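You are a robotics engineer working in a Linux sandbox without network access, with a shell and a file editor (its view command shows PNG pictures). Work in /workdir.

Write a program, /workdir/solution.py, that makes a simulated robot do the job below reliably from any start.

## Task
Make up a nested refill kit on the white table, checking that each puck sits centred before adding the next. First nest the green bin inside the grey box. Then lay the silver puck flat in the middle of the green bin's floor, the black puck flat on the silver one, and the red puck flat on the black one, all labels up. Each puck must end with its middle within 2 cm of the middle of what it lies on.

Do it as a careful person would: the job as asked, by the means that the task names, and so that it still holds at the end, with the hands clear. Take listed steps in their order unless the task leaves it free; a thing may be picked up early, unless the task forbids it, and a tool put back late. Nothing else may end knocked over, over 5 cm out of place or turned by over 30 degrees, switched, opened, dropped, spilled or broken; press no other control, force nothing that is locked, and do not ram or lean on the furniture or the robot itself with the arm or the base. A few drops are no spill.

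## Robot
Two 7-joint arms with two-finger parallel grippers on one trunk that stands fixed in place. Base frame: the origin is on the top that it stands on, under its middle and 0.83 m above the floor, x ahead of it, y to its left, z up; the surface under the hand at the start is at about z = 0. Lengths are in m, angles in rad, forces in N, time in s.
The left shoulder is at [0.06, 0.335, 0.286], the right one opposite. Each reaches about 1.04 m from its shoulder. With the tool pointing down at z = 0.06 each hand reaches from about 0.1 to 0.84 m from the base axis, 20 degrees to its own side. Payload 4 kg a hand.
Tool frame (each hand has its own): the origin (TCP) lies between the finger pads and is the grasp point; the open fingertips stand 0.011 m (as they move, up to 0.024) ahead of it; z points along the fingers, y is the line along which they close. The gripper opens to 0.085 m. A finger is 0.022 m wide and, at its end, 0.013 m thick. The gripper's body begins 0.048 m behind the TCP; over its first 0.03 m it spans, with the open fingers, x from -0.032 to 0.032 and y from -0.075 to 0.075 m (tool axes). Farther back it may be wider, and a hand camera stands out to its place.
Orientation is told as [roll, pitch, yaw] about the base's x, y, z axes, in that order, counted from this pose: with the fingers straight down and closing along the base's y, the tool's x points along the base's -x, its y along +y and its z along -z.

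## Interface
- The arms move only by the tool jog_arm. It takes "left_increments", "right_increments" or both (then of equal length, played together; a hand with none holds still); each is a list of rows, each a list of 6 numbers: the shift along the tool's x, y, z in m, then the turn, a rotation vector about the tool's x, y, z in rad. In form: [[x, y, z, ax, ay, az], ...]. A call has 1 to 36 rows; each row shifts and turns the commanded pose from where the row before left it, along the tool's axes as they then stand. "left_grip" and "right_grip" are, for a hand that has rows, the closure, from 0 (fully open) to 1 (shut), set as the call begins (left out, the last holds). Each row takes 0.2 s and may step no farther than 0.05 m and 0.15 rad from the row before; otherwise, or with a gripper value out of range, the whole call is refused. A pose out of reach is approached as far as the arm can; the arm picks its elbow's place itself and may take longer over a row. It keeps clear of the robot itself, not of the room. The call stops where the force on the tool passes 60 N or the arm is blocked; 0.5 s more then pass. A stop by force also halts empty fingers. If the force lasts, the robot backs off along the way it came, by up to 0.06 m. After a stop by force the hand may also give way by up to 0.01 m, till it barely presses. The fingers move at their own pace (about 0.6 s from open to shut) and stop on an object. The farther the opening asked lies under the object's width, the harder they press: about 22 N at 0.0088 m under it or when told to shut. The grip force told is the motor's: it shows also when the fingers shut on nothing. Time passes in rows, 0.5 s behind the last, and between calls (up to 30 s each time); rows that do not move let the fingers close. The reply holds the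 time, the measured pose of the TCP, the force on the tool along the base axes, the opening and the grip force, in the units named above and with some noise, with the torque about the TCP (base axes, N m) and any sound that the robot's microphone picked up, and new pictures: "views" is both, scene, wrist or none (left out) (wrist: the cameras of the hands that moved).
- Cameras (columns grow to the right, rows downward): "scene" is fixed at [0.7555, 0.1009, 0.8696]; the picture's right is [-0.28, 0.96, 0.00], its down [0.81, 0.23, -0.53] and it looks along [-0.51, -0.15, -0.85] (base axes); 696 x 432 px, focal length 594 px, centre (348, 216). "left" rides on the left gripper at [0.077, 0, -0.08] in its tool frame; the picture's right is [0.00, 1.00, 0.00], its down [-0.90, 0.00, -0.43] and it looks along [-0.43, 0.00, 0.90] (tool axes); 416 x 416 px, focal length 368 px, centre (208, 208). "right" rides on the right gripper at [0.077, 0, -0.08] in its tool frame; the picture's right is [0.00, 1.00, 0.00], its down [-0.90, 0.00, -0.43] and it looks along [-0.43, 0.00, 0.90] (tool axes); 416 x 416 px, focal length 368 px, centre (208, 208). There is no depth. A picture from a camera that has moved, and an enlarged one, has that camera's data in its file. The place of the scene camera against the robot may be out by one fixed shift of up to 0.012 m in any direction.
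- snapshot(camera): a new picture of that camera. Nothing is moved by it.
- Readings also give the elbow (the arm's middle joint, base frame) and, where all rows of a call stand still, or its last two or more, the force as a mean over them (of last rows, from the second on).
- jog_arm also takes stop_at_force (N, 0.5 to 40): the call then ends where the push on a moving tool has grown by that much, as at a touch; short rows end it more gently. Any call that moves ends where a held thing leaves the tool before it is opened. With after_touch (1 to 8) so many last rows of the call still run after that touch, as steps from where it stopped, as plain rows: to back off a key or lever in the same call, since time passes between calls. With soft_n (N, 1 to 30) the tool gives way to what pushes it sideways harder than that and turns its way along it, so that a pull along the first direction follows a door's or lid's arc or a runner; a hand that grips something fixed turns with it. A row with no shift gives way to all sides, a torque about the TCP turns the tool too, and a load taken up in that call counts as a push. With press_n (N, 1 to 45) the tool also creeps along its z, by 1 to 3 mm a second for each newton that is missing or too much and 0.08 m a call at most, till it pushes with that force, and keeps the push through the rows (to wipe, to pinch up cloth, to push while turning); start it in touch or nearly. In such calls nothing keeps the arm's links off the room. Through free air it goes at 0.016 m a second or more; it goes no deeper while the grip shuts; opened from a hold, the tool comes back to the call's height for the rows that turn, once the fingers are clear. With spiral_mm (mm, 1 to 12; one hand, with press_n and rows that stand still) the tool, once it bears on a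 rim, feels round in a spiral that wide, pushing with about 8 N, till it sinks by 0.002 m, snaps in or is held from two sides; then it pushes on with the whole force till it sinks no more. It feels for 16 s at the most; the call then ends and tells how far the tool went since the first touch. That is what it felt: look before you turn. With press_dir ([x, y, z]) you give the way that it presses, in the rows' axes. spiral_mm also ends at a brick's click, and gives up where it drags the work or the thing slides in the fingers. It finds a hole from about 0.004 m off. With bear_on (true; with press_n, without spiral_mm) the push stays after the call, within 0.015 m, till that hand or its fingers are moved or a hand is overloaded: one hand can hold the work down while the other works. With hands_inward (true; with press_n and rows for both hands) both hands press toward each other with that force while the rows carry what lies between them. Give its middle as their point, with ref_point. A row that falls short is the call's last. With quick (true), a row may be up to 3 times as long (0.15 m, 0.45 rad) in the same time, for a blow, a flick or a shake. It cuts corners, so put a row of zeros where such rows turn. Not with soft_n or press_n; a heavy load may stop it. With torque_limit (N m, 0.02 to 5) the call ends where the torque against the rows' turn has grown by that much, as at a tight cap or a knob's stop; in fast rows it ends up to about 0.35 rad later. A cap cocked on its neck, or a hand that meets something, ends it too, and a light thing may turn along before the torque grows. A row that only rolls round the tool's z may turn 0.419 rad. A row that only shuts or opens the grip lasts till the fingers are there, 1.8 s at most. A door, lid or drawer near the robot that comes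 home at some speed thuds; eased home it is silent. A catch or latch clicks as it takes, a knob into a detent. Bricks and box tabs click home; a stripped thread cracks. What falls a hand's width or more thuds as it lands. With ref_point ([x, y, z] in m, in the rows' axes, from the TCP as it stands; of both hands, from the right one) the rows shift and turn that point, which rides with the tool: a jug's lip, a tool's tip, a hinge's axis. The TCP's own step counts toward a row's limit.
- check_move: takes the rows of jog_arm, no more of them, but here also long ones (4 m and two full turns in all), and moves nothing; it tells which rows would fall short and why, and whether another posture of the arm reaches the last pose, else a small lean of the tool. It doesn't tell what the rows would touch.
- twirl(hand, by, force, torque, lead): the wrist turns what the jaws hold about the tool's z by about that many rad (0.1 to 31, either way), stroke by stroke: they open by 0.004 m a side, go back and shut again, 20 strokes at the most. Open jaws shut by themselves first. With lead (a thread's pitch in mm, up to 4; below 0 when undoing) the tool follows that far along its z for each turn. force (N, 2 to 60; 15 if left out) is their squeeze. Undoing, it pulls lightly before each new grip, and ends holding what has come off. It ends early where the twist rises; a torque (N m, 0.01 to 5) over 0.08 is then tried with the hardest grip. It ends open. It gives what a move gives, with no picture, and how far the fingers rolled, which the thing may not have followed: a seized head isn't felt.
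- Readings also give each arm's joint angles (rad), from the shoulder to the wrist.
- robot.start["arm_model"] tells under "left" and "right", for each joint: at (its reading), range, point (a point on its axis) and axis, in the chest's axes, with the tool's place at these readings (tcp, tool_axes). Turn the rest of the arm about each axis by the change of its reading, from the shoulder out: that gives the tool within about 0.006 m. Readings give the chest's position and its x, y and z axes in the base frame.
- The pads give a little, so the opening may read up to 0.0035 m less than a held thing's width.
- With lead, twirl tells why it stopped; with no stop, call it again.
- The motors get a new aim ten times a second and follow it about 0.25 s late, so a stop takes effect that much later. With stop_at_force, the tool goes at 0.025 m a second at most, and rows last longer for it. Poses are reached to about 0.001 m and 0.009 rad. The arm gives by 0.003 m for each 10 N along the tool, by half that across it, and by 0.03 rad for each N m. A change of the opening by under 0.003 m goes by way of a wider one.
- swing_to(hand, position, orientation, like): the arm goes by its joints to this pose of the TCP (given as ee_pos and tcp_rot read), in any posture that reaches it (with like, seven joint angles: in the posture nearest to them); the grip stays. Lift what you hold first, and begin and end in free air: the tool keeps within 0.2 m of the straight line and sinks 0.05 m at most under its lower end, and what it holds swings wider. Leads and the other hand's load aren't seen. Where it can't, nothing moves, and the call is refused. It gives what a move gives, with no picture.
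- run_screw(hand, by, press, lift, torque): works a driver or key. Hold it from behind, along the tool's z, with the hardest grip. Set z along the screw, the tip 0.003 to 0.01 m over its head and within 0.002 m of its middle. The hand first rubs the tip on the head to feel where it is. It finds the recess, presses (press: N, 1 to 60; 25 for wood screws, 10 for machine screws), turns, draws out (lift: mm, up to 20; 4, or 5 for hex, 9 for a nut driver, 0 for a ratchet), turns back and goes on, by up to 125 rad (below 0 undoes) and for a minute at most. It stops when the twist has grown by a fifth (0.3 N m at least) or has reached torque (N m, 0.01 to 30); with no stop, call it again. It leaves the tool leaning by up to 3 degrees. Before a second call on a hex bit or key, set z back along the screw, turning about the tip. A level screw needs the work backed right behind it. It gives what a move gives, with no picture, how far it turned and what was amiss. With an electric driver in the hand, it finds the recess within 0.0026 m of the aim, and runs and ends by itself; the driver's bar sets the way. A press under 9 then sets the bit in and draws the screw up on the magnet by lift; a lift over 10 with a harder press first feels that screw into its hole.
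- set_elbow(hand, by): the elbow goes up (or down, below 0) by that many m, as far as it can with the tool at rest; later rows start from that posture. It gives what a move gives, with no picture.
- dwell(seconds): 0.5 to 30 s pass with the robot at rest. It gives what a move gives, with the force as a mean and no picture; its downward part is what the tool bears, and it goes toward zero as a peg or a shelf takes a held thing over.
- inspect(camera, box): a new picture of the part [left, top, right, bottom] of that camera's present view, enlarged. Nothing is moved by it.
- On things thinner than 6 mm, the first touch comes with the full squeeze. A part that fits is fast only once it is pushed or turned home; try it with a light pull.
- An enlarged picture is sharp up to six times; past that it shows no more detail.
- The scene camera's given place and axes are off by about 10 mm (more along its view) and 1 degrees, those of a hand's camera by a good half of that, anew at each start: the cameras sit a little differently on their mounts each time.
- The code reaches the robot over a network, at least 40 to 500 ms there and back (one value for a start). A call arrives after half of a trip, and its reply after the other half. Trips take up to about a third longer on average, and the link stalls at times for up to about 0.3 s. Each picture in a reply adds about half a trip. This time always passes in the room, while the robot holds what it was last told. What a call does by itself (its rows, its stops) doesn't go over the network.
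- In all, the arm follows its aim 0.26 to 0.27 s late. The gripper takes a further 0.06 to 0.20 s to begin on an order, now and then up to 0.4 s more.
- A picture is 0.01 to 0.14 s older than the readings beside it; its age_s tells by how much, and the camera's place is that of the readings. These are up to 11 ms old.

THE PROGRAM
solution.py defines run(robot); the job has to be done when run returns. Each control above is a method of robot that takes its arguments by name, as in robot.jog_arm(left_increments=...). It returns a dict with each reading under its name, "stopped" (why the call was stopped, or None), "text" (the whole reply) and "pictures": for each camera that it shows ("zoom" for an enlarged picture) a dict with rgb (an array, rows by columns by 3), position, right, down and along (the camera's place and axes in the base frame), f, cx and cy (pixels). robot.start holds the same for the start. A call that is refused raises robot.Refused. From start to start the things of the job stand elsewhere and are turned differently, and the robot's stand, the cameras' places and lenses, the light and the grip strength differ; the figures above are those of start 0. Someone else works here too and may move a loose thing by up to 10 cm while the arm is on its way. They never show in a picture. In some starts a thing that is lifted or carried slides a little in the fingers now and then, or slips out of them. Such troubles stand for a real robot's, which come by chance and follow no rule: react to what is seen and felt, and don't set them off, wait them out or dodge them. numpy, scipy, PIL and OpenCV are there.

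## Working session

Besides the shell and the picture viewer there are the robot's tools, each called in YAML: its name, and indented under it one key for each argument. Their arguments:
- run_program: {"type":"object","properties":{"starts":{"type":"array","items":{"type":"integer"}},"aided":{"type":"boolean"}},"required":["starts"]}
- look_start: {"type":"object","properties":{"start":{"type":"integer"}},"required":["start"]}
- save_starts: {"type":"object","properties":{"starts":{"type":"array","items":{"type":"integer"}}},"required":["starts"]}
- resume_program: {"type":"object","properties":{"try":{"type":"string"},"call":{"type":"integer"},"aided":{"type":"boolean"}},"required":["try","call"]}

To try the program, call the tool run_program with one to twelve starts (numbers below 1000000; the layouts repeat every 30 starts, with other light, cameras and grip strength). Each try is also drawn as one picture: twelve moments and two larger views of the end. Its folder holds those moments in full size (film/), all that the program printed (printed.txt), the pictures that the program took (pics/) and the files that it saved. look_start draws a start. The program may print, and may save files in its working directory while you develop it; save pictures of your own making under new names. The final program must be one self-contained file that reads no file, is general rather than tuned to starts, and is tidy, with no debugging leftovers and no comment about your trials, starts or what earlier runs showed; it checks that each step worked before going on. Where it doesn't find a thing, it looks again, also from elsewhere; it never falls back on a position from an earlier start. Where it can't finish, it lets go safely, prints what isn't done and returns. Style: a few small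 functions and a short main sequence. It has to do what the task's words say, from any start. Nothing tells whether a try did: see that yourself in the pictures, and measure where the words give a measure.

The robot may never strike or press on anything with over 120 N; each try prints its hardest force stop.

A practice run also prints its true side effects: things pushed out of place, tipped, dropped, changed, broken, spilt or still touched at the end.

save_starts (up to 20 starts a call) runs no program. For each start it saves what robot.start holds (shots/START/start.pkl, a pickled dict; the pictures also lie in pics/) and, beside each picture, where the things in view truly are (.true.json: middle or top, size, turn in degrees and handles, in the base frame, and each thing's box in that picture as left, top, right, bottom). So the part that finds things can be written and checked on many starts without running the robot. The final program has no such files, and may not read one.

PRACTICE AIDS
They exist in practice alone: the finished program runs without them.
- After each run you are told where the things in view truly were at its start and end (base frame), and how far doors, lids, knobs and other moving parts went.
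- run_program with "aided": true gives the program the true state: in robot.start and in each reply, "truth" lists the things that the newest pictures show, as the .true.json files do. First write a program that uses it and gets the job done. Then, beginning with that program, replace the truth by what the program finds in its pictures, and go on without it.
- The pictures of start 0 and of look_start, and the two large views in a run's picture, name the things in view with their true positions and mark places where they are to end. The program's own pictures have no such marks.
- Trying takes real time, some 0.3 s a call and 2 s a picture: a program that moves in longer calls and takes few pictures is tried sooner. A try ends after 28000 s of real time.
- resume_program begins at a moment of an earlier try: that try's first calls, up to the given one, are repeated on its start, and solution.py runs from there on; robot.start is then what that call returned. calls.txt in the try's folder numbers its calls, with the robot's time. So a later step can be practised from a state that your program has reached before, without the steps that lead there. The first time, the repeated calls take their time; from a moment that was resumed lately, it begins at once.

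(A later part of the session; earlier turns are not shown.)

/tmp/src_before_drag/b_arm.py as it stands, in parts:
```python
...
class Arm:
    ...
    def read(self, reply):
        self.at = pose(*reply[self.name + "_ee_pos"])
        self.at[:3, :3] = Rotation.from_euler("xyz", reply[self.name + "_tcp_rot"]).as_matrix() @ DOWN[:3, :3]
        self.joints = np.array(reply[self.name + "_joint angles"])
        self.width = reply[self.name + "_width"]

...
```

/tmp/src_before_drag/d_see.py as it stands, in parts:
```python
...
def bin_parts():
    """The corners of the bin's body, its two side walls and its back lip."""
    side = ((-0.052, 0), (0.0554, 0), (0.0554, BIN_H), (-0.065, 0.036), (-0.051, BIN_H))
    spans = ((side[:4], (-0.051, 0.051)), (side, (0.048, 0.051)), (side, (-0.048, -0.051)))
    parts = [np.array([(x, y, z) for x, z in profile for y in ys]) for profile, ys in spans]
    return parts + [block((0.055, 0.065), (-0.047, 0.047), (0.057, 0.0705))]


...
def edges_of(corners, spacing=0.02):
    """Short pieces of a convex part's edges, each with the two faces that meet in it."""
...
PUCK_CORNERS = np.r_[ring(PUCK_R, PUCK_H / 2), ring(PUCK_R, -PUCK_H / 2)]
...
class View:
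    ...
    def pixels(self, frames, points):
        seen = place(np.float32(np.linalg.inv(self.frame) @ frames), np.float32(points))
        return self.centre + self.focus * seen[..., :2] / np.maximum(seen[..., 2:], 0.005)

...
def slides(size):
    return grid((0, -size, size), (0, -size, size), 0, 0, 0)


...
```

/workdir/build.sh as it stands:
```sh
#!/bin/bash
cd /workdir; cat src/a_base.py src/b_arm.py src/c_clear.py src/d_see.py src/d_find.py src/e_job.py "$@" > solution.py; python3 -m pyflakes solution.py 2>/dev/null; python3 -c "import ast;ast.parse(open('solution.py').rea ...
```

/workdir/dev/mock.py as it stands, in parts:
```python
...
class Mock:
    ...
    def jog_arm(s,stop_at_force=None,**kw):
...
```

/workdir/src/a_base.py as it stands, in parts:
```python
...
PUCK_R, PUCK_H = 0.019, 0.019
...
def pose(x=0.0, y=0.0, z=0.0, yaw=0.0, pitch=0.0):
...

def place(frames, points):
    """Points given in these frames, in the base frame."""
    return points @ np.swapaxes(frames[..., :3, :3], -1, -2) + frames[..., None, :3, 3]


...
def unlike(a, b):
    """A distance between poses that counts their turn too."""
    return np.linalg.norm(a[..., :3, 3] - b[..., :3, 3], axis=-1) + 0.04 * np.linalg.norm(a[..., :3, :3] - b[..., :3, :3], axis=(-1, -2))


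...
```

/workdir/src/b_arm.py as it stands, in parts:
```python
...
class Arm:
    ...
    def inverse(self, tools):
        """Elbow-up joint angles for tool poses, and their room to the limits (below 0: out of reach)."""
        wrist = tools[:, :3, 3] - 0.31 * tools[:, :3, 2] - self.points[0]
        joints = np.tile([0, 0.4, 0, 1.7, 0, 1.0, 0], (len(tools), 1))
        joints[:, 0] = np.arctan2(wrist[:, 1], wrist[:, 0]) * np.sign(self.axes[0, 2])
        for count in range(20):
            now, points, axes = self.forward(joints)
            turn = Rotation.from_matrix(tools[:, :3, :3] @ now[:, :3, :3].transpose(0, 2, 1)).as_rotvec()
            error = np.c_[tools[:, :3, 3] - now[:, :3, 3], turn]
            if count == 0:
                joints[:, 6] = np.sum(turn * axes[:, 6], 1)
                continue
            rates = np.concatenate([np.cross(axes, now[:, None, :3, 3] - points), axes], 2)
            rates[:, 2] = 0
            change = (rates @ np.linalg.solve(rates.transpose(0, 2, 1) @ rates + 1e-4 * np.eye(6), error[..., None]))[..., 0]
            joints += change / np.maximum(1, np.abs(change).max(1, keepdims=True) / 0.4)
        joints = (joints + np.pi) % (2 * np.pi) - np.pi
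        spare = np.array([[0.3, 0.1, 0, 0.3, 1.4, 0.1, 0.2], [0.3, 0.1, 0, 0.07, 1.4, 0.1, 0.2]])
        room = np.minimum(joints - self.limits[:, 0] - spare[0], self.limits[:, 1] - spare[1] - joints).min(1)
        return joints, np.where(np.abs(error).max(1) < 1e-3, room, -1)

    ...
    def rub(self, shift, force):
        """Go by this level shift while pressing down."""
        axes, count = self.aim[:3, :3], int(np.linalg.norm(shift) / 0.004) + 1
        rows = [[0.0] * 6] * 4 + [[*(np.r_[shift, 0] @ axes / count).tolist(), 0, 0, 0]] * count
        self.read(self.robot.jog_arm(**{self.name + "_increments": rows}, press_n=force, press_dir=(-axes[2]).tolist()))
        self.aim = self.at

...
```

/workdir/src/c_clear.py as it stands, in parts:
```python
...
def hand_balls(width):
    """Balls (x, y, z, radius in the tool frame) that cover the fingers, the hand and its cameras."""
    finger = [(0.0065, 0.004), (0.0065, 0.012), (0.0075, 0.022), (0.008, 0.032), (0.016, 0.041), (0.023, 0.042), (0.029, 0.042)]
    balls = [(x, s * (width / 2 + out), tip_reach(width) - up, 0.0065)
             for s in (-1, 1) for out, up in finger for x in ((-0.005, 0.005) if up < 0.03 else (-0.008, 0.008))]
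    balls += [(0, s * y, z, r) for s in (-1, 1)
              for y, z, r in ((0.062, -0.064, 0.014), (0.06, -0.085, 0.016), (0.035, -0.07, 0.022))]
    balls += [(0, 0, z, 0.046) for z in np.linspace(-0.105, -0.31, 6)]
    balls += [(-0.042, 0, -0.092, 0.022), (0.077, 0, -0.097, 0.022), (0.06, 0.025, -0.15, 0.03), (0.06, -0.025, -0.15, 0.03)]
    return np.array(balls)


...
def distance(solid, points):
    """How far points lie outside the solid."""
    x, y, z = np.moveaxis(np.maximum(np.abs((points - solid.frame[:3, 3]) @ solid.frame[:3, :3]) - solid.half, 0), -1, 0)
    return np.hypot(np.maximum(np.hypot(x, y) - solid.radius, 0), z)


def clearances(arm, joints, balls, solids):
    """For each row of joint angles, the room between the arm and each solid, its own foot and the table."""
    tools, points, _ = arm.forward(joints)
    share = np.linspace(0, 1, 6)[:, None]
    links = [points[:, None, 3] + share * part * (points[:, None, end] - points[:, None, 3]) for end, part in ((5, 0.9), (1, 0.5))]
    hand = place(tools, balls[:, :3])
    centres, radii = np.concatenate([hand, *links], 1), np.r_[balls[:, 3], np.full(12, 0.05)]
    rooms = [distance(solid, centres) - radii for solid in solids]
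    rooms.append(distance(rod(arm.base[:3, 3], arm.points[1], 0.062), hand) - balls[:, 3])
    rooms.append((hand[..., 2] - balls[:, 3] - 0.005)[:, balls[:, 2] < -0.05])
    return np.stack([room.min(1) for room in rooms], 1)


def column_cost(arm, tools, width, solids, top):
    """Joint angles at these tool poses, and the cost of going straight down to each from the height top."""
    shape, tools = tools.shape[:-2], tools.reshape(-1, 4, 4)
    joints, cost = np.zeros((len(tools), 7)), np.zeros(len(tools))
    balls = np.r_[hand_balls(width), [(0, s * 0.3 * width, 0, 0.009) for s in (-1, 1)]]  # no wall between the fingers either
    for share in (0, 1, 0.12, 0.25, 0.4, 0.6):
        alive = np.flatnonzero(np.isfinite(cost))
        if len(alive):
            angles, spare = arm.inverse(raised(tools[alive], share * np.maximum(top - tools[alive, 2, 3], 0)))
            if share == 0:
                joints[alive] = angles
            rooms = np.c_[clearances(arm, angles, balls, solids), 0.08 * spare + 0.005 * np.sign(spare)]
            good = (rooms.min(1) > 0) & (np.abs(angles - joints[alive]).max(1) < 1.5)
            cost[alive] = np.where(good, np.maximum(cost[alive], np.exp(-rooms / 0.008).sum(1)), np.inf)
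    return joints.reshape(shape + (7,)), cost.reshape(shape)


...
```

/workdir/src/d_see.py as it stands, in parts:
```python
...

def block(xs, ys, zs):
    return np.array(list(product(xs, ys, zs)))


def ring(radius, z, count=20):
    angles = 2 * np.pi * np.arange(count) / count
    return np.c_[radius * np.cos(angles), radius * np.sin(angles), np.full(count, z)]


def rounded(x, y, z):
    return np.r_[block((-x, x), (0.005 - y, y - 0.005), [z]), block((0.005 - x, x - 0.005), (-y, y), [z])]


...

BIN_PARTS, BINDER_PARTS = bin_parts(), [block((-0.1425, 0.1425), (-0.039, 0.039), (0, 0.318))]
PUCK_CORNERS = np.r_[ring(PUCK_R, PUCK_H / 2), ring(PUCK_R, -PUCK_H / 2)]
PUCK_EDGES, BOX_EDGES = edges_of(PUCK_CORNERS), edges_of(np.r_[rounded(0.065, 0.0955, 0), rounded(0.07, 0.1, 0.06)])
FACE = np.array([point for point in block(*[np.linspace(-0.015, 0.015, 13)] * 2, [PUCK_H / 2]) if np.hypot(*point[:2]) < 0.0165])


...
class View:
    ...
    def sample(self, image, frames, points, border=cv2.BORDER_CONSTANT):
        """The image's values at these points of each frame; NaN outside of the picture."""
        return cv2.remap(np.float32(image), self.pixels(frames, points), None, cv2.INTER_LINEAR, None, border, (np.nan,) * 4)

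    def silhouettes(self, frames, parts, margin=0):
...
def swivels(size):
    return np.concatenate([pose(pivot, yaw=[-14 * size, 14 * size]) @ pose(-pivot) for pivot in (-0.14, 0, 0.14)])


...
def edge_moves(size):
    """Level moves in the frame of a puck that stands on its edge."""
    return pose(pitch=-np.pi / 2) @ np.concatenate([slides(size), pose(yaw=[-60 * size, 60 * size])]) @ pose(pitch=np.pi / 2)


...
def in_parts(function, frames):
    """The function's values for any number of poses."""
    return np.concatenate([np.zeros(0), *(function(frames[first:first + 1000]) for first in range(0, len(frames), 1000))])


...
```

```bash
cd /workdir && cat src/d_find.py; cat dev/z_debug.py; ls runs | tail -5; nproc
```

```text
# ---------------------------------------------------------------- finding things

Sighting = namedtuple("Sighting", "frame merit")  # from a merit of 1 on it is believed
TRUST = 0.7  # added to the merit where the thing is known to be


def strayed(frames, known):
    """A slight preference for the known pose, to settle what a part view leaves open."""
    return np.minimum(unlike(frames, known), 0.05)


def fit_silhouette(view, parts, colour, hidden, z, known):
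    """The pose in which the parts cover most of this colour and little else, how well they do, and their share in view."""
    colour = colour * ~hidden
    weights, mass = np.float32(2 * colour - ~hidden), cv2.blur(colour, (41, 41))
    spots = view.places(z + parts[0][:, 2].max() / 2, 0.01, mass > 0.2)
    spots = peaks(lambda frames: view.sample(mass, frames, np.zeros((1, 3)))[:, 0], spots, 2, 0.12)
    if not len(spots):
        return None, 0, 0
    seeds = np.concatenate([grid(*spot[:2, 3], z, np.radians(np.arange(0, 360, 30)), 0) for spot in spots])
    if known is not NOWHERE:
        seeds = np.concatenate([seeds, [pose(*known[:2, 3], z, heading(known))]])

    def score(frames, _):
        sums = [cv2.mean(weights, mask)[0] * cv2.countNonZero(mask) for mask in view.silhouettes(frames, parts)]
        return np.array(sums) / colour.sum() - 0.2 * strayed(frames, known)

    rough = climb(score, seeds, 0.016, level_moves, 0.005)[0]
    best = climb(score, np.concatenate([rough[:3], rough[0] @ swivels(0.02)]), 0.004, level_moves)[0][0]
    mask, (blobs, _) = view.mask(best, parts) & ~hidden, ndimage.label(ndimage.binary_fill_holes(colour > 0.5) & ~hidden)
    blob = np.isin(blobs, blobs[mask]) & (blobs > 0)
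    return best, np.sum(mask & blob) / (np.sum(mask | blob) + 1), mask.sum() / (view.mask(best, parts, 400).sum() + 1)


def inside(frame, box, margin=0.0):
    return np.all(np.abs((np.linalg.inv(box) @ frame)[..., :2, 3]) < np.add((0.07, 0.1), margin), -1)


def find_bin(view, things):
    green, hidden, known, box = view.tint(1, 0.08), view.hidden, things["bin"], things["box"]
    nested = known is not NOWHERE and inside(known, box)
    if nested:
        eye = (np.linalg.inv(box) @ view.frame)[:2, 3]
        near_walls = [middle + block(*[(-1, 1)] * 3) * half for middle, half in WALLS["box"] if (eye - middle[:2]) @ middle[:2] > 0]
        hidden = hidden | (view.mask(box, near_walls) & (green < 0.5)) if near_walls else hidden
    frame, purity, share = fit_silhouette(view, BIN_PARTS, green, hidden, BOX_FLOOR * nested, known)
    if frame is not None:
        frame[2, 3] = BOX_FLOOR * inside(frame, box)
    return Sighting(frame, 20 * (purity - 0.8) * share)


def find_binder(view, things):
    blue = cv2.morphologyEx(np.uint8((view.tint(2, 0.02) > 0.5) & ~view.hidden), cv2.MORPH_OPEN, np.ones((5, 5)))
    blobs, hull = ndimage.label(cv2.dilate(blue, np.ones((31, 31))))[0] * blue, np.zeros(blue.shape, np.float32)
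    if blobs.any():
        largest = np.uint8(blobs == np.bincount(blobs[blobs > 0]).argmax())
        cv2.fillConvexPoly(hull, cv2.convexHull(cv2.findNonZero(largest)), 1)
    frame, purity, share = fit_silhouette(view, BINDER_PARTS, hull, view.hidden, 0, NOWHERE)
    return Sighting(frame, 400 * (purity - 0.85) * share)


def find_box(view, things):
    covered = cv2.dilate(np.uint8(view.hidden | (view.tint(1, 0.08) + view.tint(2, 0.1) > 0.5)), np.ones((5, 5)))
    image, known = np.where(covered, np.nan, np.minimum(view.shade, view.table_shade - 0.1)), things["box"]
    spots = raised(view.places(0.03, 0.015, ~view.hidden), -0.03)
    if known is not NOWHERE:
        spots = np.concatenate([spots, known @ grid(*[np.linspace(-0.105, 0.105, 15)] * 2, 0, 0, 0)])

    def score(frames, reach=0.01):
        return match(view, image, BOX_EDGES, darker, frames, max(reach, 0.002))[0] - strayed(frames, known) + 1

    seeds = (spots[:, None] @ pose(yaw=np.radians(np.arange(-90, 90, 15)))).reshape(-1, 4, 4)
    frames, _ = climb(score, peaks(score, seeds, 30, 0.001), 0.008, level_moves)
    if not len(frames):
        return Sighting(None, 0)
    (found,), (visible,), _ = np.add(match(view, image, BOX_EDGES, darker, frames[:1], 0.01), match(
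        view, np.where(covered[..., None], np.nan, view.colour), BOX_EDGES, different, frames[:1], 0.002))
    return Sighting(frames[0], (found - 0.3 * visible) / 0.34)


def flattened(patches, points=FACE):
    """Samples of a puck's face, relative to their mean and without their slope."""
    plane = np.float32(np.linalg.qr(points)[0])
    return (patches - patches @ plane @ plane.T) / (patches.mean(-1, keepdims=True) + 10)


def printed(view, frame):
    """Whether the middle of a flat puck's upper face shows any print."""
    core = FACE[np.hypot(FACE[:, 0], FACE[:, 1]) < 0.0105]
    patch = view.sample(view.paper, pose(*frame[:3, 3])[None], core, cv2.BORDER_REPLICATE)
    return flattened(patch, core).std() * patch.mean() > 4.5


def label_patterns():
    """The labelled face (paper with a code square over a line of text), turned all ways, on dark to bright bodies."""
    x, y, _ = np.moveaxis(place(pose(yaw=TURNS), FACE), -1, 0)

    def patch(middle, wide, high):
        return special.ndtr((wide - np.abs(x)) / 0.0014) * special.ndtr((high - np.abs(y - middle)) / 0.0014)

    paper, ink = patch(0, 0.0092, 0.0123), 0.38 * patch(0.0037, 0.0046, 0.0047) + 0.3 * patch(-0.0077, 0.0072, 0.0025)
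    looks = [(1, body) for body in (0.1, 0.3, 0.5, 0.7, 0.85, 1, 1.2)] + [(0.55, body) for body in (0.9, 1, 1.1)]
    return np.float32(flattened(200 * np.concatenate([paper - dark * ink + body * (1 - paper) for dark, body in looks])))


LABELS = label_patterns()


def label_likeness(view, frames):
    patches = view.sample(view.paper, frames, FACE, cv2.BORDER_REPLICATE)
    flat = flattened(patches)
    likeness = 2 * flat @ LABELS.T / (np.sum(flat ** 2, 1)[:, None] + np.sum(LABELS ** 2, 1))
    return likeness.max(1) * np.minimum(patches.max(1) / 150, 1)


def puck_outline(view, frames, reach):
    return sum(edge_share(view, PUCK_EDGES, frames, max(reach, 0.0007), rule) for rule in (different, crisp))


def centred(view, frame):
    """A labelled puck's pose with more weight on its outline, since a shadow or a glare on the label misleads."""
    def score(frames, reach=0.002):
        return label_likeness(view, frames) + 0.75 * puck_outline(view, frames, reach)

    seeds = frame @ grid(*[np.linspace(-0.012, 0.012, 9)] * 2, 0, 0, 0)
    return climb(score, np.r_[[frame], peaks(score, seeds, 6, 0.001)], 0.0012, slides, 0.0002)[0][0]


def puck_places(view, things, height, spacing, wanted):
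    """Where the middle of a puck may be: so high over the table, or in the bin on up to two other pucks."""
    table, span = view.places(height, spacing, wanted), np.arange(-0.04, 0.041, spacing)
    table[:, 2, 3] += BOX_FLOOR * inside(table, things["box"])
    return [table[gap(table, things["bin"]) > 0.055]] + [
        things["bin"] @ grid(span, span, BIN_FLOOR + height + level * PUCK_H, 0, 0) for level in range(3)]


def labelled_pucks(view, things):
    """Sightings of pucks that lie label up."""
    busy = (cv2.morphologyEx(view.paper, cv2.MORPH_GRADIENT, np.ones((int(0.016 * view.scale),) * 2)) > 12) & ~view.hidden

    def score(frames, reach):
        return label_likeness(view, frames) + 0.4 * edge_share(view, PUCK_EDGES, frames, max(reach, 0.0007))

    levels = zip(puck_places(view, things, PUCK_H / 2, 0.0025, busy), (60, 10, 10, 10))
    seeds = [peaks(lambda frames: label_likeness(view, frames), places, count, 0.005) for places, count in levels]
    seeds += [things[name][None] for name in PUCKS if label_up(things[name]) > 0]
    fits = zip(*climb(score, np.concatenate(seeds), 0.0012, slides, 0.0002))
    return [Sighting(frame, (value - 0.75) / 0.3) for frame, value in fits if printed(view, frame)]


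def outlined_pucks(view, things, known, lost):
    """Sightings of pucks that lie flat or stand on edge, by their outline: at the known place, or anywhere if lost."""
    green = view.tint(1, 0.08)
    crowd = cv2.dilate(np.uint8(view.cluttered() & (green < 0.5) & ~view.hidden), np.ones((int(0.004 * view.scale),) * 2))
    _, blobs, sizes, _ = cv2.connectedComponentsWithStats(crowd)
    bulky = crowd * (sizes[blobs, 2:4].max(-1) > 0.1 * view.scale)
    crowd = np.where(view.hidden, 0.5, crowd)

    def alone(frames):
        hollow = view.sample(green, pose(*frames[:, :3, 3].T), ring(0.008, 0.01), cv2.BORDER_REPLICATE).mean(1)
        return edge_share(view, PUCK_EDGES, frames, 0.004, bare_outside, crowd) - hollow

    def score(frames, reach=0.002):
        return puck_outline(view, frames, reach) + alone(frames)

    def sighting(frame, value):
        doubtful = not label_up(frame) and bulky[view.mask(frame, [PUCK_CORNERS])].any()
        merit = min((value + alone(frame[None])[0] - 2) / (1.1 if doubtful else 0.66), 1.01)
        return Sighting(pose(*frame[:3, 3]) if label_up(frame) and printed(view, frame) else frame, merit)

    spots = [pose(*known[:2, 3], known[2, 3] - (0 if label_up(known) else PUCK_R - PUCK_H / 2))]
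    if lost:
        busy = cv2.dilate(np.uint8(crowd > 0.5), np.ones((int(0.026 * view.scale),) * 2))
        for places, count in zip(puck_places(view, things, PUCK_H / 2, 0.004, busy), (8, 3, 1, 1)):
            spots += list(peaks(lambda frames: edge_share(view, PUCK_EDGES, frames, 0.004) + alone(frames) - 0.5, places, count, 0.015))
    span, turns = np.linspace(-0.012, 0.012, 7), np.arctan2(known[1, 2], known[0, 2]) + np.radians(np.arange(-80, 81, 20))
    flat, on_edge = grid(span, span, 0, 0, np.pi), grid(span, span, PUCK_R - PUCK_H / 2, turns, np.pi / 2)
    fits = []
    for offsets, moves in ((flat, slides), (on_edge, edge_moves)):
        seeds = np.concatenate([peaks(score, spot @ offsets, 3, 0.001) for spot in spots])
        fits += zip(*climb(score, seeds, 0.002, moves, 0.0002))
    return [sighting(*fit) for fit in sorted(fits, key=lambda fit: -fit[1])]


def colour_name(view, frame, things):
    """Which puck this is. In the bin a side shows green, but there it is known which of them was laid where."""
    side, up = ring(PUCK_R, 0), label_up(frame)
    side = side[np.argsort(side @ (np.linalg.inv(frame) @ view.frame)[:3, 3])[-5:]]
    top, side = (np.median(view.sample(view.rgb, frame[None], part, cv2.BORDER_REPLICATE)[0], 0)
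                 for part in (ring(0.016, up * PUCK_H / 2) if up else side, side))
    if top[0] > 1.25 * top[1:].max() + 8:
        return "red"
    white = view.sample(view.paper, frame[None], FACE, cv2.BORDER_REPLICATE).max() if up > 0 else np.exp(view.table_shade) - 25
    tone = (top + side).mean() / 2 / white
    if gap(frame, things["bin"]) < 0.055:
        tone = top.mean() / white + 0.12 * (expected(frame, things["silver"]) - expected(frame, things["black"]))
    return "black" if tone < 0.45 else "silver"


def expected(frame, known):
    """1 if a thing in this pose lies as it was known to, else 0."""
    return int(gap(frame, known) < 0.02 and abs((frame - known)[2, 3]) < 0.008 and label_up(frame) == label_up(known))


def find_puck(view, things, name, lost):
    """The best sighting of this puck that does not lie under a better one in the picture."""
    def trusted(sighting):
        return sighting.merit + TRUST * expected(sighting.frame, things[colour_name(view, sighting.frame, things)])

    def sightings():
        yield from sorted(labelled_pucks(view, things), key=trusted, reverse=True)
        if lost or label_up(things[name]) < 1:
            yield from outlined_pucks(view, things, things[name], lost)

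    taken = np.zeros_like(view.hidden)
    for sighting in (sighting for sighting in sightings() if trusted(sighting) > 1):
        mask = view.mask(sighting.frame, [PUCK_CORNERS])
        if colour_name(view, sighting.frame, things) == name and np.sum(mask & ~taken) > 0.5 * mask.sum():
            return sighting._replace(frame=centred(view, sighting.frame)) if label_up(sighting.frame) > 0 else sighting
        taken |= mask
    return Sighting(None, 0)


def find(view, things, name, lost=False):
    """A sighting of the thing; one at its known place needs less to be believed."""
    finders = {"box": find_box, "bin": find_bin, "binder": find_binder}
    frame, merit = finders[name](view, things) if name in finders else find_puck(view, things, name, lost)
    return Sighting(frame, 0 if frame is None else merit + TRUST * expected(frame, things[name]))


class Eyes:
    """The cameras, and a map of where the table is not bare."""

    def __init__(self, robot):
        self.robot, self.clutter = robot, np.ones(table_points(MAP_STEP).shape[:2])
        self.pad_views, self.shifts = {"left": [], "right": []}, {}

    def view(self, arm, load):
        if arm is None:
            return View(self.robot.snapshot(camera="scene")["pictures"]["scene"])
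        picture = self.robot.snapshot(camera=arm.name)["pictures"][arm.name]
        if len(self.pad_views[arm.name]) < 4 and not load:
            self.pad_views[arm.name].append((View(picture), arm.at, pad_edges(arm.width)))
            self.shifts[arm.name] = camera_shift(self.pad_views[arm.name])
        view = View(picture)
        view.frame[:3, 3] += arm.at[:3, :3] @ self.shifts[arm.name]
        view.hidden = view.mask(arm.at, finger_parts(arm.width))
        if load:
            view.hidden |= view.mask(arm.at @ np.linalg.inv(load.grasp), BIN_PARTS if load.name == "bin" else [1.15 * PUCK_CORNERS])
        elif arm.at[2, 3] > 0.14:
            seen = view.sample(np.where(view.hidden, np.nan, view.cluttered()), pose(z=0.01)[None], table_points(MAP_STEP))
            self.clutter = np.where(np.isnan(seen), self.clutter, seen)
        return view

    def clutter_near(self, points, reach):
        """From 0 to 1, how much of the table around these points is not bare."""
        cells = np.moveaxis((points - table_points(MAP_STEP)[0, 0])[..., 1::-1] / MAP_STEP, -1, 0)
        return ndimage.map_coordinates(ndimage.gaussian_filter(self.clutter, reach / MAP_STEP), cells, order=1, cval=1)


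# ================================================================ development only
import pickle as _pickle
from itertools import combinations as _comb
_S = dict(n=-1, cell=None, out={})
_P = print
def print(*a):
    with open('log.txt', 'a') as f: _P(*a, file=f)
    if str(a[0]).startswith(('Trouble:', 'NOT')): _P(' '.join(map(str, a))[:70])

def _truth(truth, cell):
    th = cell.things; out = {}; held = cell.load.name if cell.load else None
    pk = [x for x in truth if x['name'] == 'puck']
    if len(pk) == 3: names = PUCKS
    else:
        last = _S.setdefault('last', {})
        where = {n: (cell.load.arm.at if n == held else last.get(n, pose(9, 9))) for n in PUCKS}
        names = min(_comb(PUCKS, len(pk)), key=lambda c: sum(min(0.15, np.linalg.norm(where[n][:3, 3] - p['centre']), np.linalg.norm(th.get(n, pose(9))[:3, 3] - p['centre'])) for n, p in zip(c, pk)))
    for n, p in zip(names, pk): out[n] = pose(*p['centre'][:2], np.mean(p['foot_top_z'])); out[n + '_tilt'] = p['tilt']
    for x in truth:
        if x['name'] == 'parts bin': out['bin'] = pose(*x['centre'][:2], x['foot_top_z'][0], np.radians(x['yaw'])); out['bin_tilt'] = x['tilt']
        if x['name'] == 'parts box': out['box'] = pose(*x['centre'][:2], 0, np.radians(x['yaw']))
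        if x['name'] == 'spare box': out['box'] = pose(*x['top'][:2], 0, np.radians(x['yaw']))
        if x['name'] == 'ring binder': out['binder'] = pose(*x['centre'][:2], 0, np.radians(x['yaw'] + 90))
    _S.setdefault('last', {}).update(out)
    return out

class _Robot:
    def __init__(s, r): s.r = r; s.start = r.start; s.Refused = r.Refused; s.calls = 0
    def __getattr__(s, k):
        def call(**kw):
            s.calls += 1; reply = getattr(s.r, k)(**kw); cell = _S['cell']; _S['t'] = reply.get('t') or _S.get('t')
            if k == 'snapshot':
                _S['n'] += 1; _S['out'] = _truth(reply['truth'], cell) if 'truth' in reply else {}; load = cell.load
                _S['dump'] = dict(cam=kw['camera'], pic=reply['pictures'][kw['camera']], truth=reply.get('truth'), known=dict(cell.things), out=_S['out'], held=load.name if load else None, grasp=load.grasp if load else None, arms=[(a.at, a.joints, a.width) for a in cell.arms], shifts=dict(cell.eyes.shifts), call=s.calls)
                _pickle.dump(_S['dump'], open(f"v{_S['n']:03d}.pkl", 'wb'))
            return reply
        return call

_Cell, _find, _run, _pick, _release = Cell, find, run, pick, release
class Cell(_Cell):
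    def __init__(s, robot):
        super().__init__(robot); _S['cell'] = s
        if 'truth' in robot.start: _truth(robot.start['truth'], s)

def find(view, things, name, lost=False):
    f, m = _find(view, things, name, lost); t = _S['out'].get(name); n = _S['n']
    if n > 4 or m > 1:
        txt = f"  v{n} z{view.frame[2, 3]:.2f} {name} m{m:.1f}" + (f" at {np.round(f[:3, 3], 3)} up{label_up(f)}" if f is not None else '')
        if t is not None and f is not None:
            e = (f - t)[:3, 3] * 1000
            txt += f" err {np.round(e)} tilt {_S['out'].get(name + '_tilt')}" + (' BAD' if m > 1 and np.linalg.norm(e) > (20 if view.frame[2, 3] > 0.45 else 8) else ' MISS' if m <= 1 else '')
        elif m > 1 and _S['out']: txt += ' GHOST'
        print(txt)
    return Sighting(f, m)

def pick(cell, name, plan, replan):
    print(f"plan {name} {plan.arm.name} cost {plan.cost:.1f} w {plan.width} pitch {np.degrees(np.arcsin(plan.pick[2, 0])):.0f} to {np.round(plan.put[:3, 3], 3)} t={_S.get('t')} call {cell.robot.calls}")
    _pick(cell, name, plan, replan)

def release(cell, tool):
    print('release', cell.load.name, np.round(step(tool, cell.load.arm.at)[:3] * 1000), cell.load.arm.width)
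    _release(cell, tool)

def run(robot):
    _run(_Robot(robot)); print('T', _S.get('t'))

_drag0, _rub = drag, Arm.rub
def drag(cell, name, goals):
    print(f"drag {name} up{label_up(cell.things[name])} in bin {np.round((np.linalg.inv(cell.things['bin']) @ cell.things[name])[:3, 3], 3)} call {cell.robot.calls}")
    _drag0(cell, name, goals)
def _rub2(s, shift, force):
    a = s.at; _rub(s, shift, force); print('  rub', np.round(shift, 3), 'went', np.round((s.at - a)[:3, 3], 3))
Arm.rub = _rub2
018_start134
018_start137
018_start140
018_start144
018_start148
2
```

```bash
cd /workdir && cp -r src dev/src_before_tidy && cat > dev/tidy1.py <<'EOF'
def edit(path, *pairs):
    s = open(path).read()
    for a, b in pairs:
        assert s.count(a) == 1, (path, s.count(a), a)
        s = s.replace(a, b)
    open(path, 'w').write(s)

edit('src/a_base.py',
('''    return np.linalg.norm(a[..., :3, 3] - b[..., :3, 3], axis=-1) + 0.04 * np.linalg.norm(a[..., :3, :3] - b[..., :3, :3], axis=(-1, -2))
''', '''    change = (a - b)[..., :3, :]
    return np.linalg.norm(change[..., 3], axis=-1) + 0.04 * np.linalg.norm(change[..., :3], axis=(-1, -2))
'''))

edit('src/b_arm.py',
('''            change = (rates @ np.linalg.solve(rates.transpose(0, 2, 1) @ rates + 1e-4 * np.eye(6), error[..., None]))[..., 0]
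''', '''            damped = rates.transpose(0, 2, 1) @ rates + 1e-4 * np.eye(6)
            change = (rates @ np.linalg.solve(damped, error[..., None]))[..., 0]
'''),
('''        self.read(self.robot.jog_arm(**{self.name + "_increments": rows}, press_n=force, press_dir=(-axes[2]).tolist()))
''', '''        down = (-axes[2]).tolist()
        self.read(self.robot.jog_arm(**{self.name + "_increments": rows}, press_n=force, press_dir=down))
'''))

edit('src/c_clear.py',
('''    finger = [(0.0065, 0.004), (0.0065, 0.012), (0.0075, 0.022), (0.008, 0.032), (0.016, 0.041), (0.023, 0.042), (0.029, 0.042)]
''', '''    finger = [(0.0065, 0.004), (0.0065, 0.012), (0.0075, 0.022), (0.008, 0.032),
              (0.016, 0.041), (0.023, 0.042), (0.029, 0.042)]
'''),
('''    balls += [(-0.042, 0, -0.092, 0.022), (0.077, 0, -0.097, 0.022), (0.06, 0.025, -0.15, 0.03), (0.06, -0.025, -0.15, 0.03)]
''', '''    balls += [(-0.042, 0, -0.092, 0.022), (0.077, 0, -0.097, 0.022)]
    balls += [(0.06, s * 0.025, -0.15, 0.03) for s in (1, -1)]
'''),
('''    points, radius = (np.array(list(product(np.linspace(-0.055, 0.055, 5), np.linspace(-0.04, 0.04, 4), (0.012, 0.06)))), 0.012) \\
        if name == "bin" else (np.zeros((1, 3)), PUCK_R)
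''', '''    points, radius = np.zeros((1, 3)), PUCK_R
    if name == "bin":
        points, radius = block(np.linspace(-0.055, 0.055, 5), np.linspace(-0.04, 0.04, 4), (0.012, 0.06)), 0.012
'''),
('''    x, y, z = np.moveaxis(np.maximum(np.abs((points - solid.frame[:3, 3]) @ solid.frame[:3, :3]) - solid.half, 0), -1, 0)
''', '''    local = (points - solid.frame[:3, 3]) @ solid.frame[:3, :3]
    x, y, z = np.moveaxis(np.maximum(np.abs(local) - solid.half, 0), -1, 0)
'''),
('''    share = np.linspace(0, 1, 6)[:, None]
    links = [points[:, None, 3] + share * part * (points[:, None, end] - points[:, None, 3]) for end, part in ((5, 0.9), (1, 0.5))]
''', '''    share, elbow = np.linspace(0, 1, 6)[:, None], points[:, None, 3]
    links = [elbow + share * part * (points[:, None, end] - elbow) for end, part in ((5, 0.9), (1, 0.5))]
'''),
('''    balls = np.r_[hand_balls(width), [(0, s * 0.3 * width, 0, 0.009) for s in (-1, 1)]]  # no wall between the fingers either
''', '''    between_fingers = [(0, s * 0.3 * width, 0, 0.009) for s in (-1, 1)]
    balls = np.r_[hand_balls(width), between_fingers]
'''))

edit('src/d_see.py',
('''def block(xs, ys, zs):
    return np.array(list(product(xs, ys, zs)))


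''', ''),
('''BIN_PARTS, BINDER_PARTS = bin_parts(), [block((-0.1425, 0.1425), (-0.039, 0.039), (0, 0.318))]
''', '''BIN_PARTS = bin_parts()
BINDER_PARTS = [block((-0.1425, 0.1425), (-0.039, 0.039), (0, 0.318))]
'''),
('''PUCK_EDGES, BOX_EDGES = edges_of(PUCK_CORNERS), edges_of(np.r_[rounded(0.065, 0.0955, 0), rounded(0.07, 0.1, 0.06)])
FACE = np.array([point for point in block(*[np.linspace(-0.015, 0.015, 13)] * 2, [PUCK_H / 2]) if np.hypot(*point[:2]) < 0.0165])
''', '''PUCK_EDGES = edges_of(PUCK_CORNERS)
BOX_EDGES = edges_of(np.r_[rounded(0.065, 0.0955, 0), rounded(0.07, 0.1, 0.06)])
FACE = disc(0.0165)
'''),
('''def rounded(x, y, z):
''', '''def disc(radius):
    """Points on a puck's labelled face, up to this far from its middle."""
    points = block(*[np.linspace(-0.015, 0.015, 13)] * 2, [PUCK_H / 2])
    return points[np.hypot(points[:, 0], points[:, 1]) < radius]


def rounded(x, y, z):
'''),
('''        return cv2.remap(np.float32(image), self.pixels(frames, points), None, cv2.INTER_LINEAR, None, border, (np.nan,) * 4)
''', '''        pixels = self.pixels(frames, points)
        return cv2.remap(np.float32(image), pixels, None, cv2.INTER_LINEAR, None, border, (np.nan,) * 4)
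'''),
('''    return np.concatenate([pose(pivot, yaw=[-14 * size, 14 * size]) @ pose(-pivot) for pivot in (-0.14, 0, 0.14)])
''', '''    return np.concatenate([pose(pivot, yaw=[-14 * size, 14 * size]) @ pose(-pivot) for pivot in (-0.14, 0, 0.14)])
'''),
('''    return pose(pitch=-np.pi / 2) @ np.concatenate([slides(size), pose(yaw=[-60 * size, 60 * size])]) @ pose(pitch=np.pi / 2)
''', '''    moves = np.concatenate([slides(size), pose(yaw=[-60 * size, 60 * size])])
    return pose(pitch=-np.pi / 2) @ moves @ pose(pitch=np.pi / 2)
'''),
('''    return np.concatenate([np.zeros(0), *(function(frames[first:first + 1000]) for first in range(0, len(frames), 1000))])
''', '''    parts = (frames[first:first + 1000] for first in range(0, len(frames), 1000))
    return np.concatenate([np.zeros(0), *map(function, parts)])
'''))

edit('src/a_base.py',
('''def place(frames, points):
''', '''def block(xs, ys, zs):
    """Points for all combinations of x, y and z."""
    return np.array(list(product(xs, ys, zs)))


def place(frames, points):
'''))
EOF
python3 dev/tidy1.py && awk 'length>120{print FILENAME":"FNR": "$0}' src/a_base.py src/b_arm.py src/c_clear.py src/d_see.py src/d_find.py src/e_job.py; cat dev/z_drop.py dev/z_cfg.py; sed -n 1,200p dev/mock.py
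```

```text
src/c_clear.py:115:     done = np.cumsum(np.maximum(np.linalg.norm(steps[:, :3], axis=1) / 0.044, np.linalg.norm(steps[:, 3:], axis=1) / 0.132))
src/d_find.py:15:     """The pose in which the parts cover most of this colour and little else, how well they do, and their share in view."""
src/d_find.py:32:     mask, (blobs, _) = view.mask(best, parts) & ~hidden, ndimage.label(ndimage.binary_fill_holes(colour > 0.5) & ~hidden)
src/d_find.py:46:         near_walls = [middle + block(*[(-1, 1)] * 3) * half for middle, half in WALLS["box"] if (eye - middle[:2]) @ middle[:2] > 0]
src/d_find.py:105:     return np.float32(flattened(200 * np.concatenate([paper - dark * ink + body * (1 - paper) for dark, body in looks])))
src/d_find.py:141:     busy = (cv2.morphologyEx(view.paper, cv2.MORPH_GRADIENT, np.ones((int(0.016 * view.scale),) * 2)) > 12) & ~view.hidden
src/d_find.py:156:     crowd = cv2.dilate(np.uint8(view.cluttered() & (green < 0.5) & ~view.hidden), np.ones((int(0.004 * view.scale),) * 2))
src/d_find.py:177:             spots += list(peaks(lambda frames: edge_share(view, PUCK_EDGES, frames, 0.004) + alone(frames) - 0.5, places, count, 0.015))
src/d_find.py:178:     span, turns = np.linspace(-0.012, 0.012, 7), np.arctan2(known[1, 2], known[0, 2]) + np.radians(np.arange(-80, 81, 20))
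src/d_find.py:195:     white = view.sample(view.paper, frame[None], FACE, cv2.BORDER_REPLICATE).max() if up > 0 else np.exp(view.table_shade) - 25
src/d_find.py:251:             view.hidden |= view.mask(arm.at @ np.linalg.inv(load.grasp), BIN_PARTS if load.name == "bin" else [1.15 * PUCK_CORNERS])
src/d_find.py:253:             seen = view.sample(np.where(view.hidden, np.nan, view.cluttered()), pose(z=0.01)[None], table_points(MAP_STEP))
src/e_job.py:29:         return found + [solid for name, frame in self.things.items() if name != without for solid in solids_of(name, frame)]
src/e_job.py:32:         """Take a picture (without an arm, by the scene camera) and note those things that it shows better than the merits."""
src/e_job.py:83:     """Joint angles at these tool poses, and what speaks against each: little room, clutter, lean, turning, earlier failures."""
src/e_job.py:99:     """The cheapest way for one of the arms to take the thing with one of the grasps and set it on one of the goals, or None."""
src/e_job.py:137:     return peaks(lambda some: 2 - gap(some, cell.things[name]) - 30 * cell.eyes.clutter_near(some[:, :3, 3], reach / 3), spots, 8, 0.05)
src/e_job.py:141:     """Ways to bring the thing on, the most direct first: grasps, and stopovers on the table (None: where it belongs)."""
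src/e_job.py:169:     return label_up(frame) > 0 and abs((frame - goal)[2, 3]) < 0.01 and gap(frame, goal) < 0.011 and gap(frame, under) < 0.016
src/e_job.py:382:     """Press the shut fingertips on a puck and draw it toward the nearest goal. On its edge it rolls only a little way."""
src/e_job.py:413:     """Drag a puck that no hand can take into the open. In the bin, one goes to the stack's place and the others to corners."""
src/e_job.py:482:             print(f"The {name} sits on the {base}, {1000 * gap(cell.things[name], cell.things[base]):.0f} mm off its middle.")


# harness: drop one thing over the box
import os as _os
_rng = np.random.default_rng(); _S['victim'] = VICTIMS[_rng.integers(len(VICTIMS))]
_set_down, _drag = set_down, drag
def set_down(cell, stopovers):
    arm, name, grasp, _ = cell.load
    if name == _S['victim'] and stopovers is None and not _S.get('dropped'):
        _S['dropped'] = True
        tools = goals_of(cell, name) @ grasp; tool = hovering(name, tools[reach_costs(cell, arm, name, tools, 0.045)[1].argmin()])
        off = _rng.uniform(-SPREAD, SPREAD, 2); travel(cell, arm, tool)
        goal = pose(*off) @ tool @ pose(pitch=_rng.uniform(-0.25, 0.25))
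        arm.move(goal); arm.jog(line(goal, pose(*_rng.uniform(-0.04, 0.04, 2)) @ goal, 0.012), 0.06)
        raise Trouble(f"dropped {name} {np.round(off, 3)}")
    _set_down(cell, stopovers)
PATIENCE = 4

VICTIMS, SPREAD = PUCKS, 0.035
"""Kinematic stand-in for the robot, for checking the planner offline."""
import sys,pickle,json,time,types,io,contextlib,traceback
SRC=''.join(open('/workdir/src/'+f).read() for f in ('a_base.py','b_arm.py','c_clear.py','d_see.py','d_find.py','e_job.py'))
exec(compile(SRC,'sol','exec'))
class Eyes(Eyes):
    def view(s,arm,load):
        m=s.robot; P=table_points(MAP_STEP).copy(); P[...,2]=0.01; m.t+=0.4
        sol=MAST[:1]+[e for _,e in m.extra]+[q for k,g in m.obj.items() for q in solids_of(k,g)]
        s.clutter=1.0*(np.min([distance(q,P) for q in sol],0)<0.005)
        return m
def find(m,things,name,lost=False):
    if name not in m.obj: return Sighting(None,0)
    f=m.obj[name].copy()
    if name in PUCKS and not label_up(f): f=pose(*f[:3,3],np.arctan2(f[1,2],f[0,2]),np.pi/2)
    return Sighting(f,2)
_pick=pick
def pick(cell,name,plan,replan):
    print('plan',name,plan.arm.name,'cost','%.1f'%plan.cost,'w',plan.width,'pitch','%.0f'%np.degrees(np.arcsin(plan.pick[2,0]))); _pick(cell,name,plan,replan)
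class Mock:
    class Refused(Exception): pass
    def __init__(s,n,seed=None):
        s.start=pickle.load(open(f'/workdir/shots/{n}/start.pkl','rb')); s.t=0; s.obj={}; s.held=None; s.minroom=(9,''); s.rng=np.random.default_rng([n,seed or 0])
        t=json.load(open(f'/workdir/shots/{n}/pics/000_scene.true.json'))['things']
        for c in('left','right'):
            for x in json.load(open(f'/workdir/shots/{n}/pics/000_{c}.true.json'))['things']:
                if x['name']!='puck' and not any(y['name']==x['name'] for y in t): t.append(x)
        for nm,p in zip(PUCKS,[x for x in t if x['name']=='puck']): s.obj[nm]=pose(*p['centre'][:2],PUCK_H/2)
        s.extra=[]
        for x in t:
            p=x.get('centre',x.get('top')); a=np.radians(x.get('yaw',0))
            if x['name']=='parts bin': s.obj['bin']=pose(*p[:2],0,a)
            elif x['name'] in('parts box','spare box'): s.obj['box']=pose(*p[:2],0,a)
            elif x['name']=='ring binder': s.obj['binder']=pose(*p[:2],0,a+np.pi/2)
            elif x['name']!='puck' and len(x.get('size',[]))==3: s.extra.append((x['name'],Solid(pose(*p,a),np.array(x['size'])/2,0)))
        if seed is not None:
            nm=s.rng.choice(['bin','box',*PUCKS]); rad={'bin':.08,'box':.12}
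            for _ in range(200):
                a=s.rng.uniform(0,6.3); d=s.rng.uniform(.04,.1); f=pose(d*np.cos(a),d*np.sin(a))@s.obj[nm]@pose(yaw=s.rng.uniform(-.3,.3))
                pts=place(f,np.array([[x,y,0.] for x in np.linspace(-1,1,5) for y in np.linspace(-1,1,5)])*{'bin':(.065,.052,0),'box':(.07,.1,0)}.get(nm,(.016,.016,0))); pts[:,2]=0.012
                sol=MAST[:1]+[rod((.06,y,0),(.06,y,.2),.05) for y in(-.33,.33)]+[e for _,e in s.extra]+[q for k,g in s.obj.items() if k!=nm for q in solids_of(k,g)]
                if min(distance(q,pts).min() for q in sol)>0.02 and pts[:,0].min()>-0.03 and (nm=='box' or gap(f,s.obj['box'])>0.09) and (nm=='bin' or gap(f,s.obj['bin'])>0.07): s.obj[nm]=f; s.moved=nm; break
        if len(sys.argv)>3 and sys.argv[3] in('down','edge'):
            k=PUCKS[(n+(seed or 0))%3]; s.obj[k]=pose(*s.obj[k][:2,3],*((PUCK_H/2,0,np.pi) if sys.argv[3]=='down' else (PUCK_R,s.rng.uniform(0,6.3),np.pi/2)))
        s.arm={h:Arm(s,h) for h in('left','right')}
        s.start['truth']=s.truth()
    def truth(s):
        o=[]
        for k in('bin','box',*PUCKS,'binder'):
            if k not in s.obj: continue
            f=s.obj[k]; o.append(dict(name={'bin':'parts bin','box':'parts box','binder':'ring binder'}.get(k,'puck'),centre=list(f[:3,3]),yaw=np.degrees(heading(f))-90*(k=='binder'),tilt=0,foot_top_z=[f[2,3]-PUCK_H/2*(k in PUCKS),0]))
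        return o
    def reply(s,stopped=None):
        r=dict(stopped=stopped,t=s.t,truth=s.truth())
        for h,a in s.arm.items():
            T=a.forward(a.joints[None])[0][0]
            r[h+'_ee_pos']=T[:3,3]; r[h+'_tcp_rot']=Rotation.from_matrix((T@DOWN)[:3,:3]).as_euler('xyz'); r[h+'_joint angles']=a.joints.copy(); r[h+'_width']=a.width
        return r
    def check(s,a,what):
        T,P,_=a.forward(a.joints[None]); b=hand_balls(max(a.width,0.003))
        if s.held and s.held[0] is a: s.obj[s.held[1]]=T[0]@s.held[2]
        pts=place(T[0],b[:,:3]); rad=b[:,3]
        sh=np.linspace(0,1,6)[:,None]; lk=np.r_[P[0,3]+sh*(P[0,5]-P[0,3]),P[0,3]+sh*(P[0,1]-P[0,3])]
        pts=np.r_[pts,lk]; rad=np.r_[rad,np.full(12,0.045)]
        for k,q in [('mast',m) for m in MAST]+s.extra+[('binder',q) for q in (solids_of('binder',s.obj['binder']) if 'binder' in s.obj else [])]:
            r=(distance(q,pts)-rad).min()
            if r<s.minroom[0]: s.minroom=(round(float(r),3),f'{k} {a.name} {what} t={s.t:.0f}')
    def servo(s,a,goal,null=0):
        for i in range(8):
            T,P,A=a.forward(a.joints[None]); T,P,A=T[0],P[0],A[0]
            e=np.r_[goal[:3,3]-T[:3,3],Rotation.from_matrix(goal[:3,:3]@T[:3,:3].T).as_rotvec()]
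            if np.abs(e).max()<2e-4: break
            J=np.c_[np.cross(A,T[:3,3]-P),A].T
            for _ in range(2):
                dq=J.T@np.linalg.solve(J@J.T+1e-5*np.eye(6),e); q=a.joints+dq
                bad=(q<a.limits[:,0])|(q>a.limits[:,1])
                if not bad.any(): break
                J[:,bad]=0
            a.joints=np.clip(a.joints+dq/max(1,np.abs(dq).max()/.2),*a.limits.T)
    def support(s,k):
        f=s.obj[k]; z=0
        if gap(f,s.obj['box'])<0.06: z=BOX_FLOOR
        if k in PUCKS:
            if gap(f,s.obj['bin'])<0.04: z=s.obj['bin'][2,3]+BIN_FLOOR
            for o in PUCKS:
                if o!=k and gap(f,s.obj[o])<0.02: z=max(z,s.obj[o][2,3]+PUCK_H/2)
            z+=PUCK_H/2 if label_up(f) else PUCK_R
        return z
    def jog_arm(s,stop_at_force=None,**kw):
        h='left' if 'left_increments' in kw else 'right'; a=s.arm[h]; s.t+=0.9
        if h+'_grip' in kw:
            w=OPEN*(1-kw[h+'_grip']); s.t+=0.6
            if w<0.001:
                if not s.held:
                    k=min((k for k in BASES),key=lambda k:np.linalg.norm(s.obj[k][:3,3]+(0,0,0.06*(k=='bin'))-a.aim[:3,3]-0.015*a.aim[:3,2])-0.055*(k=='bin'))
                    s.held=(a,k,np.linalg.inv(a.aim)@s.obj[k])
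                a.width=0.011 if s.held[1]=='bin' else 0.038
            else:
                a.width=w
                if s.held and s.held[0] is a: k=s.held[1]; s.held=None; s.obj[k][2,3]=s.support(k)
        for r in kw[h+'_increments']:
            r=np.array(r); assert np.linalg.norm(r[:3])<=0.05 and np.linalg.norm(r[3:])<=0.15
            D=pose(*r[:3]); D[:3,:3]=Rotation.from_rotvec(r[3:]).as_matrix(); a.aim=a.aim@D
            s.t+=max(0.2,np.linalg.norm(r[:3])/0.025 if stop_at_force else 0)
            hit=0
            if s.held and s.held[0] is a:
                s.obj[s.held[1]]=a.aim@s.held[2]; hit=s.support(s.held[1])-s.obj[s.held[1]][2,3]
                if hit>0.002: a.aim=raised(a.aim,hit)
            s.servo(a,a.aim); s.check(a,'jog')
            if hit>0.002: return s.reply('as much as was asked')
        return s.reply()
    def swing_to(s,hand,position,orientation,like):
        a=s.arm[hand]; q0=a.joints; g=pose(*position); g[:3,:3]=Rotation.from_euler('xyz',orientation).as_matrix()@DOWN[:3,:3]
        s.t+=1+2.6*np.abs(like-q0).max()
        for u in np.linspace(0,1,20): a.joints=q0+u*(np.array(like)-q0); s.check(a,'swing')
        a.aim=g; return s.reply()
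    def set_elbow(s,hand,by):
        a=s.arm[hand]; a.joints=a.inverse(a.aim[None])[0][0]; s.t+=2; return s.reply()
    def snapshot(s,camera): s.t+=0.4; return s.reply()
    def dwell(s,seconds): s.t+=seconds; return s.reply()
def one(arg):
    n,seed=arg; t=time.time(); m=Mock(n,seed); buf=io.StringIO()
    with contextlib.redirect_stdout(buf):
        try: run(m)
        except Exception: print('CRASH',traceback.format_exc()[-700:])
    L=buf.getvalue().splitlines()
    brief=' '.join(f"{l.split()[1]}:{l.split()[2][0]}/{l.split()[4]}/p{l.split()[8]}" for l in L if l.startswith('plan'))
    bad=[l for l in L if l.startswith('Trouble')]
    ok=L and L[-1].startswith('The red sits')
    return f"{n:2d} {seed} {getattr(m,'moved','')} {'ok' if ok else 'FAIL'} T={m.t:.0f} cpu={time.time()-t:.0f} {m.minroom} {brief} {sorted(set(bad)) or ''}"+('\n'+'\n'.join(L) if 'v' in sys.argv or any('CRASH' in l for l in L) else '')
if __name__=='__main__':
    from multiprocessing import Pool
    jobs=[(n,sd) for sd in eval(sys.argv[2]) for n in eval(sys.argv[1])]
    with Pool(2) as p:
        for r in p.imap(one,jobs): print(r,flush=True)
```

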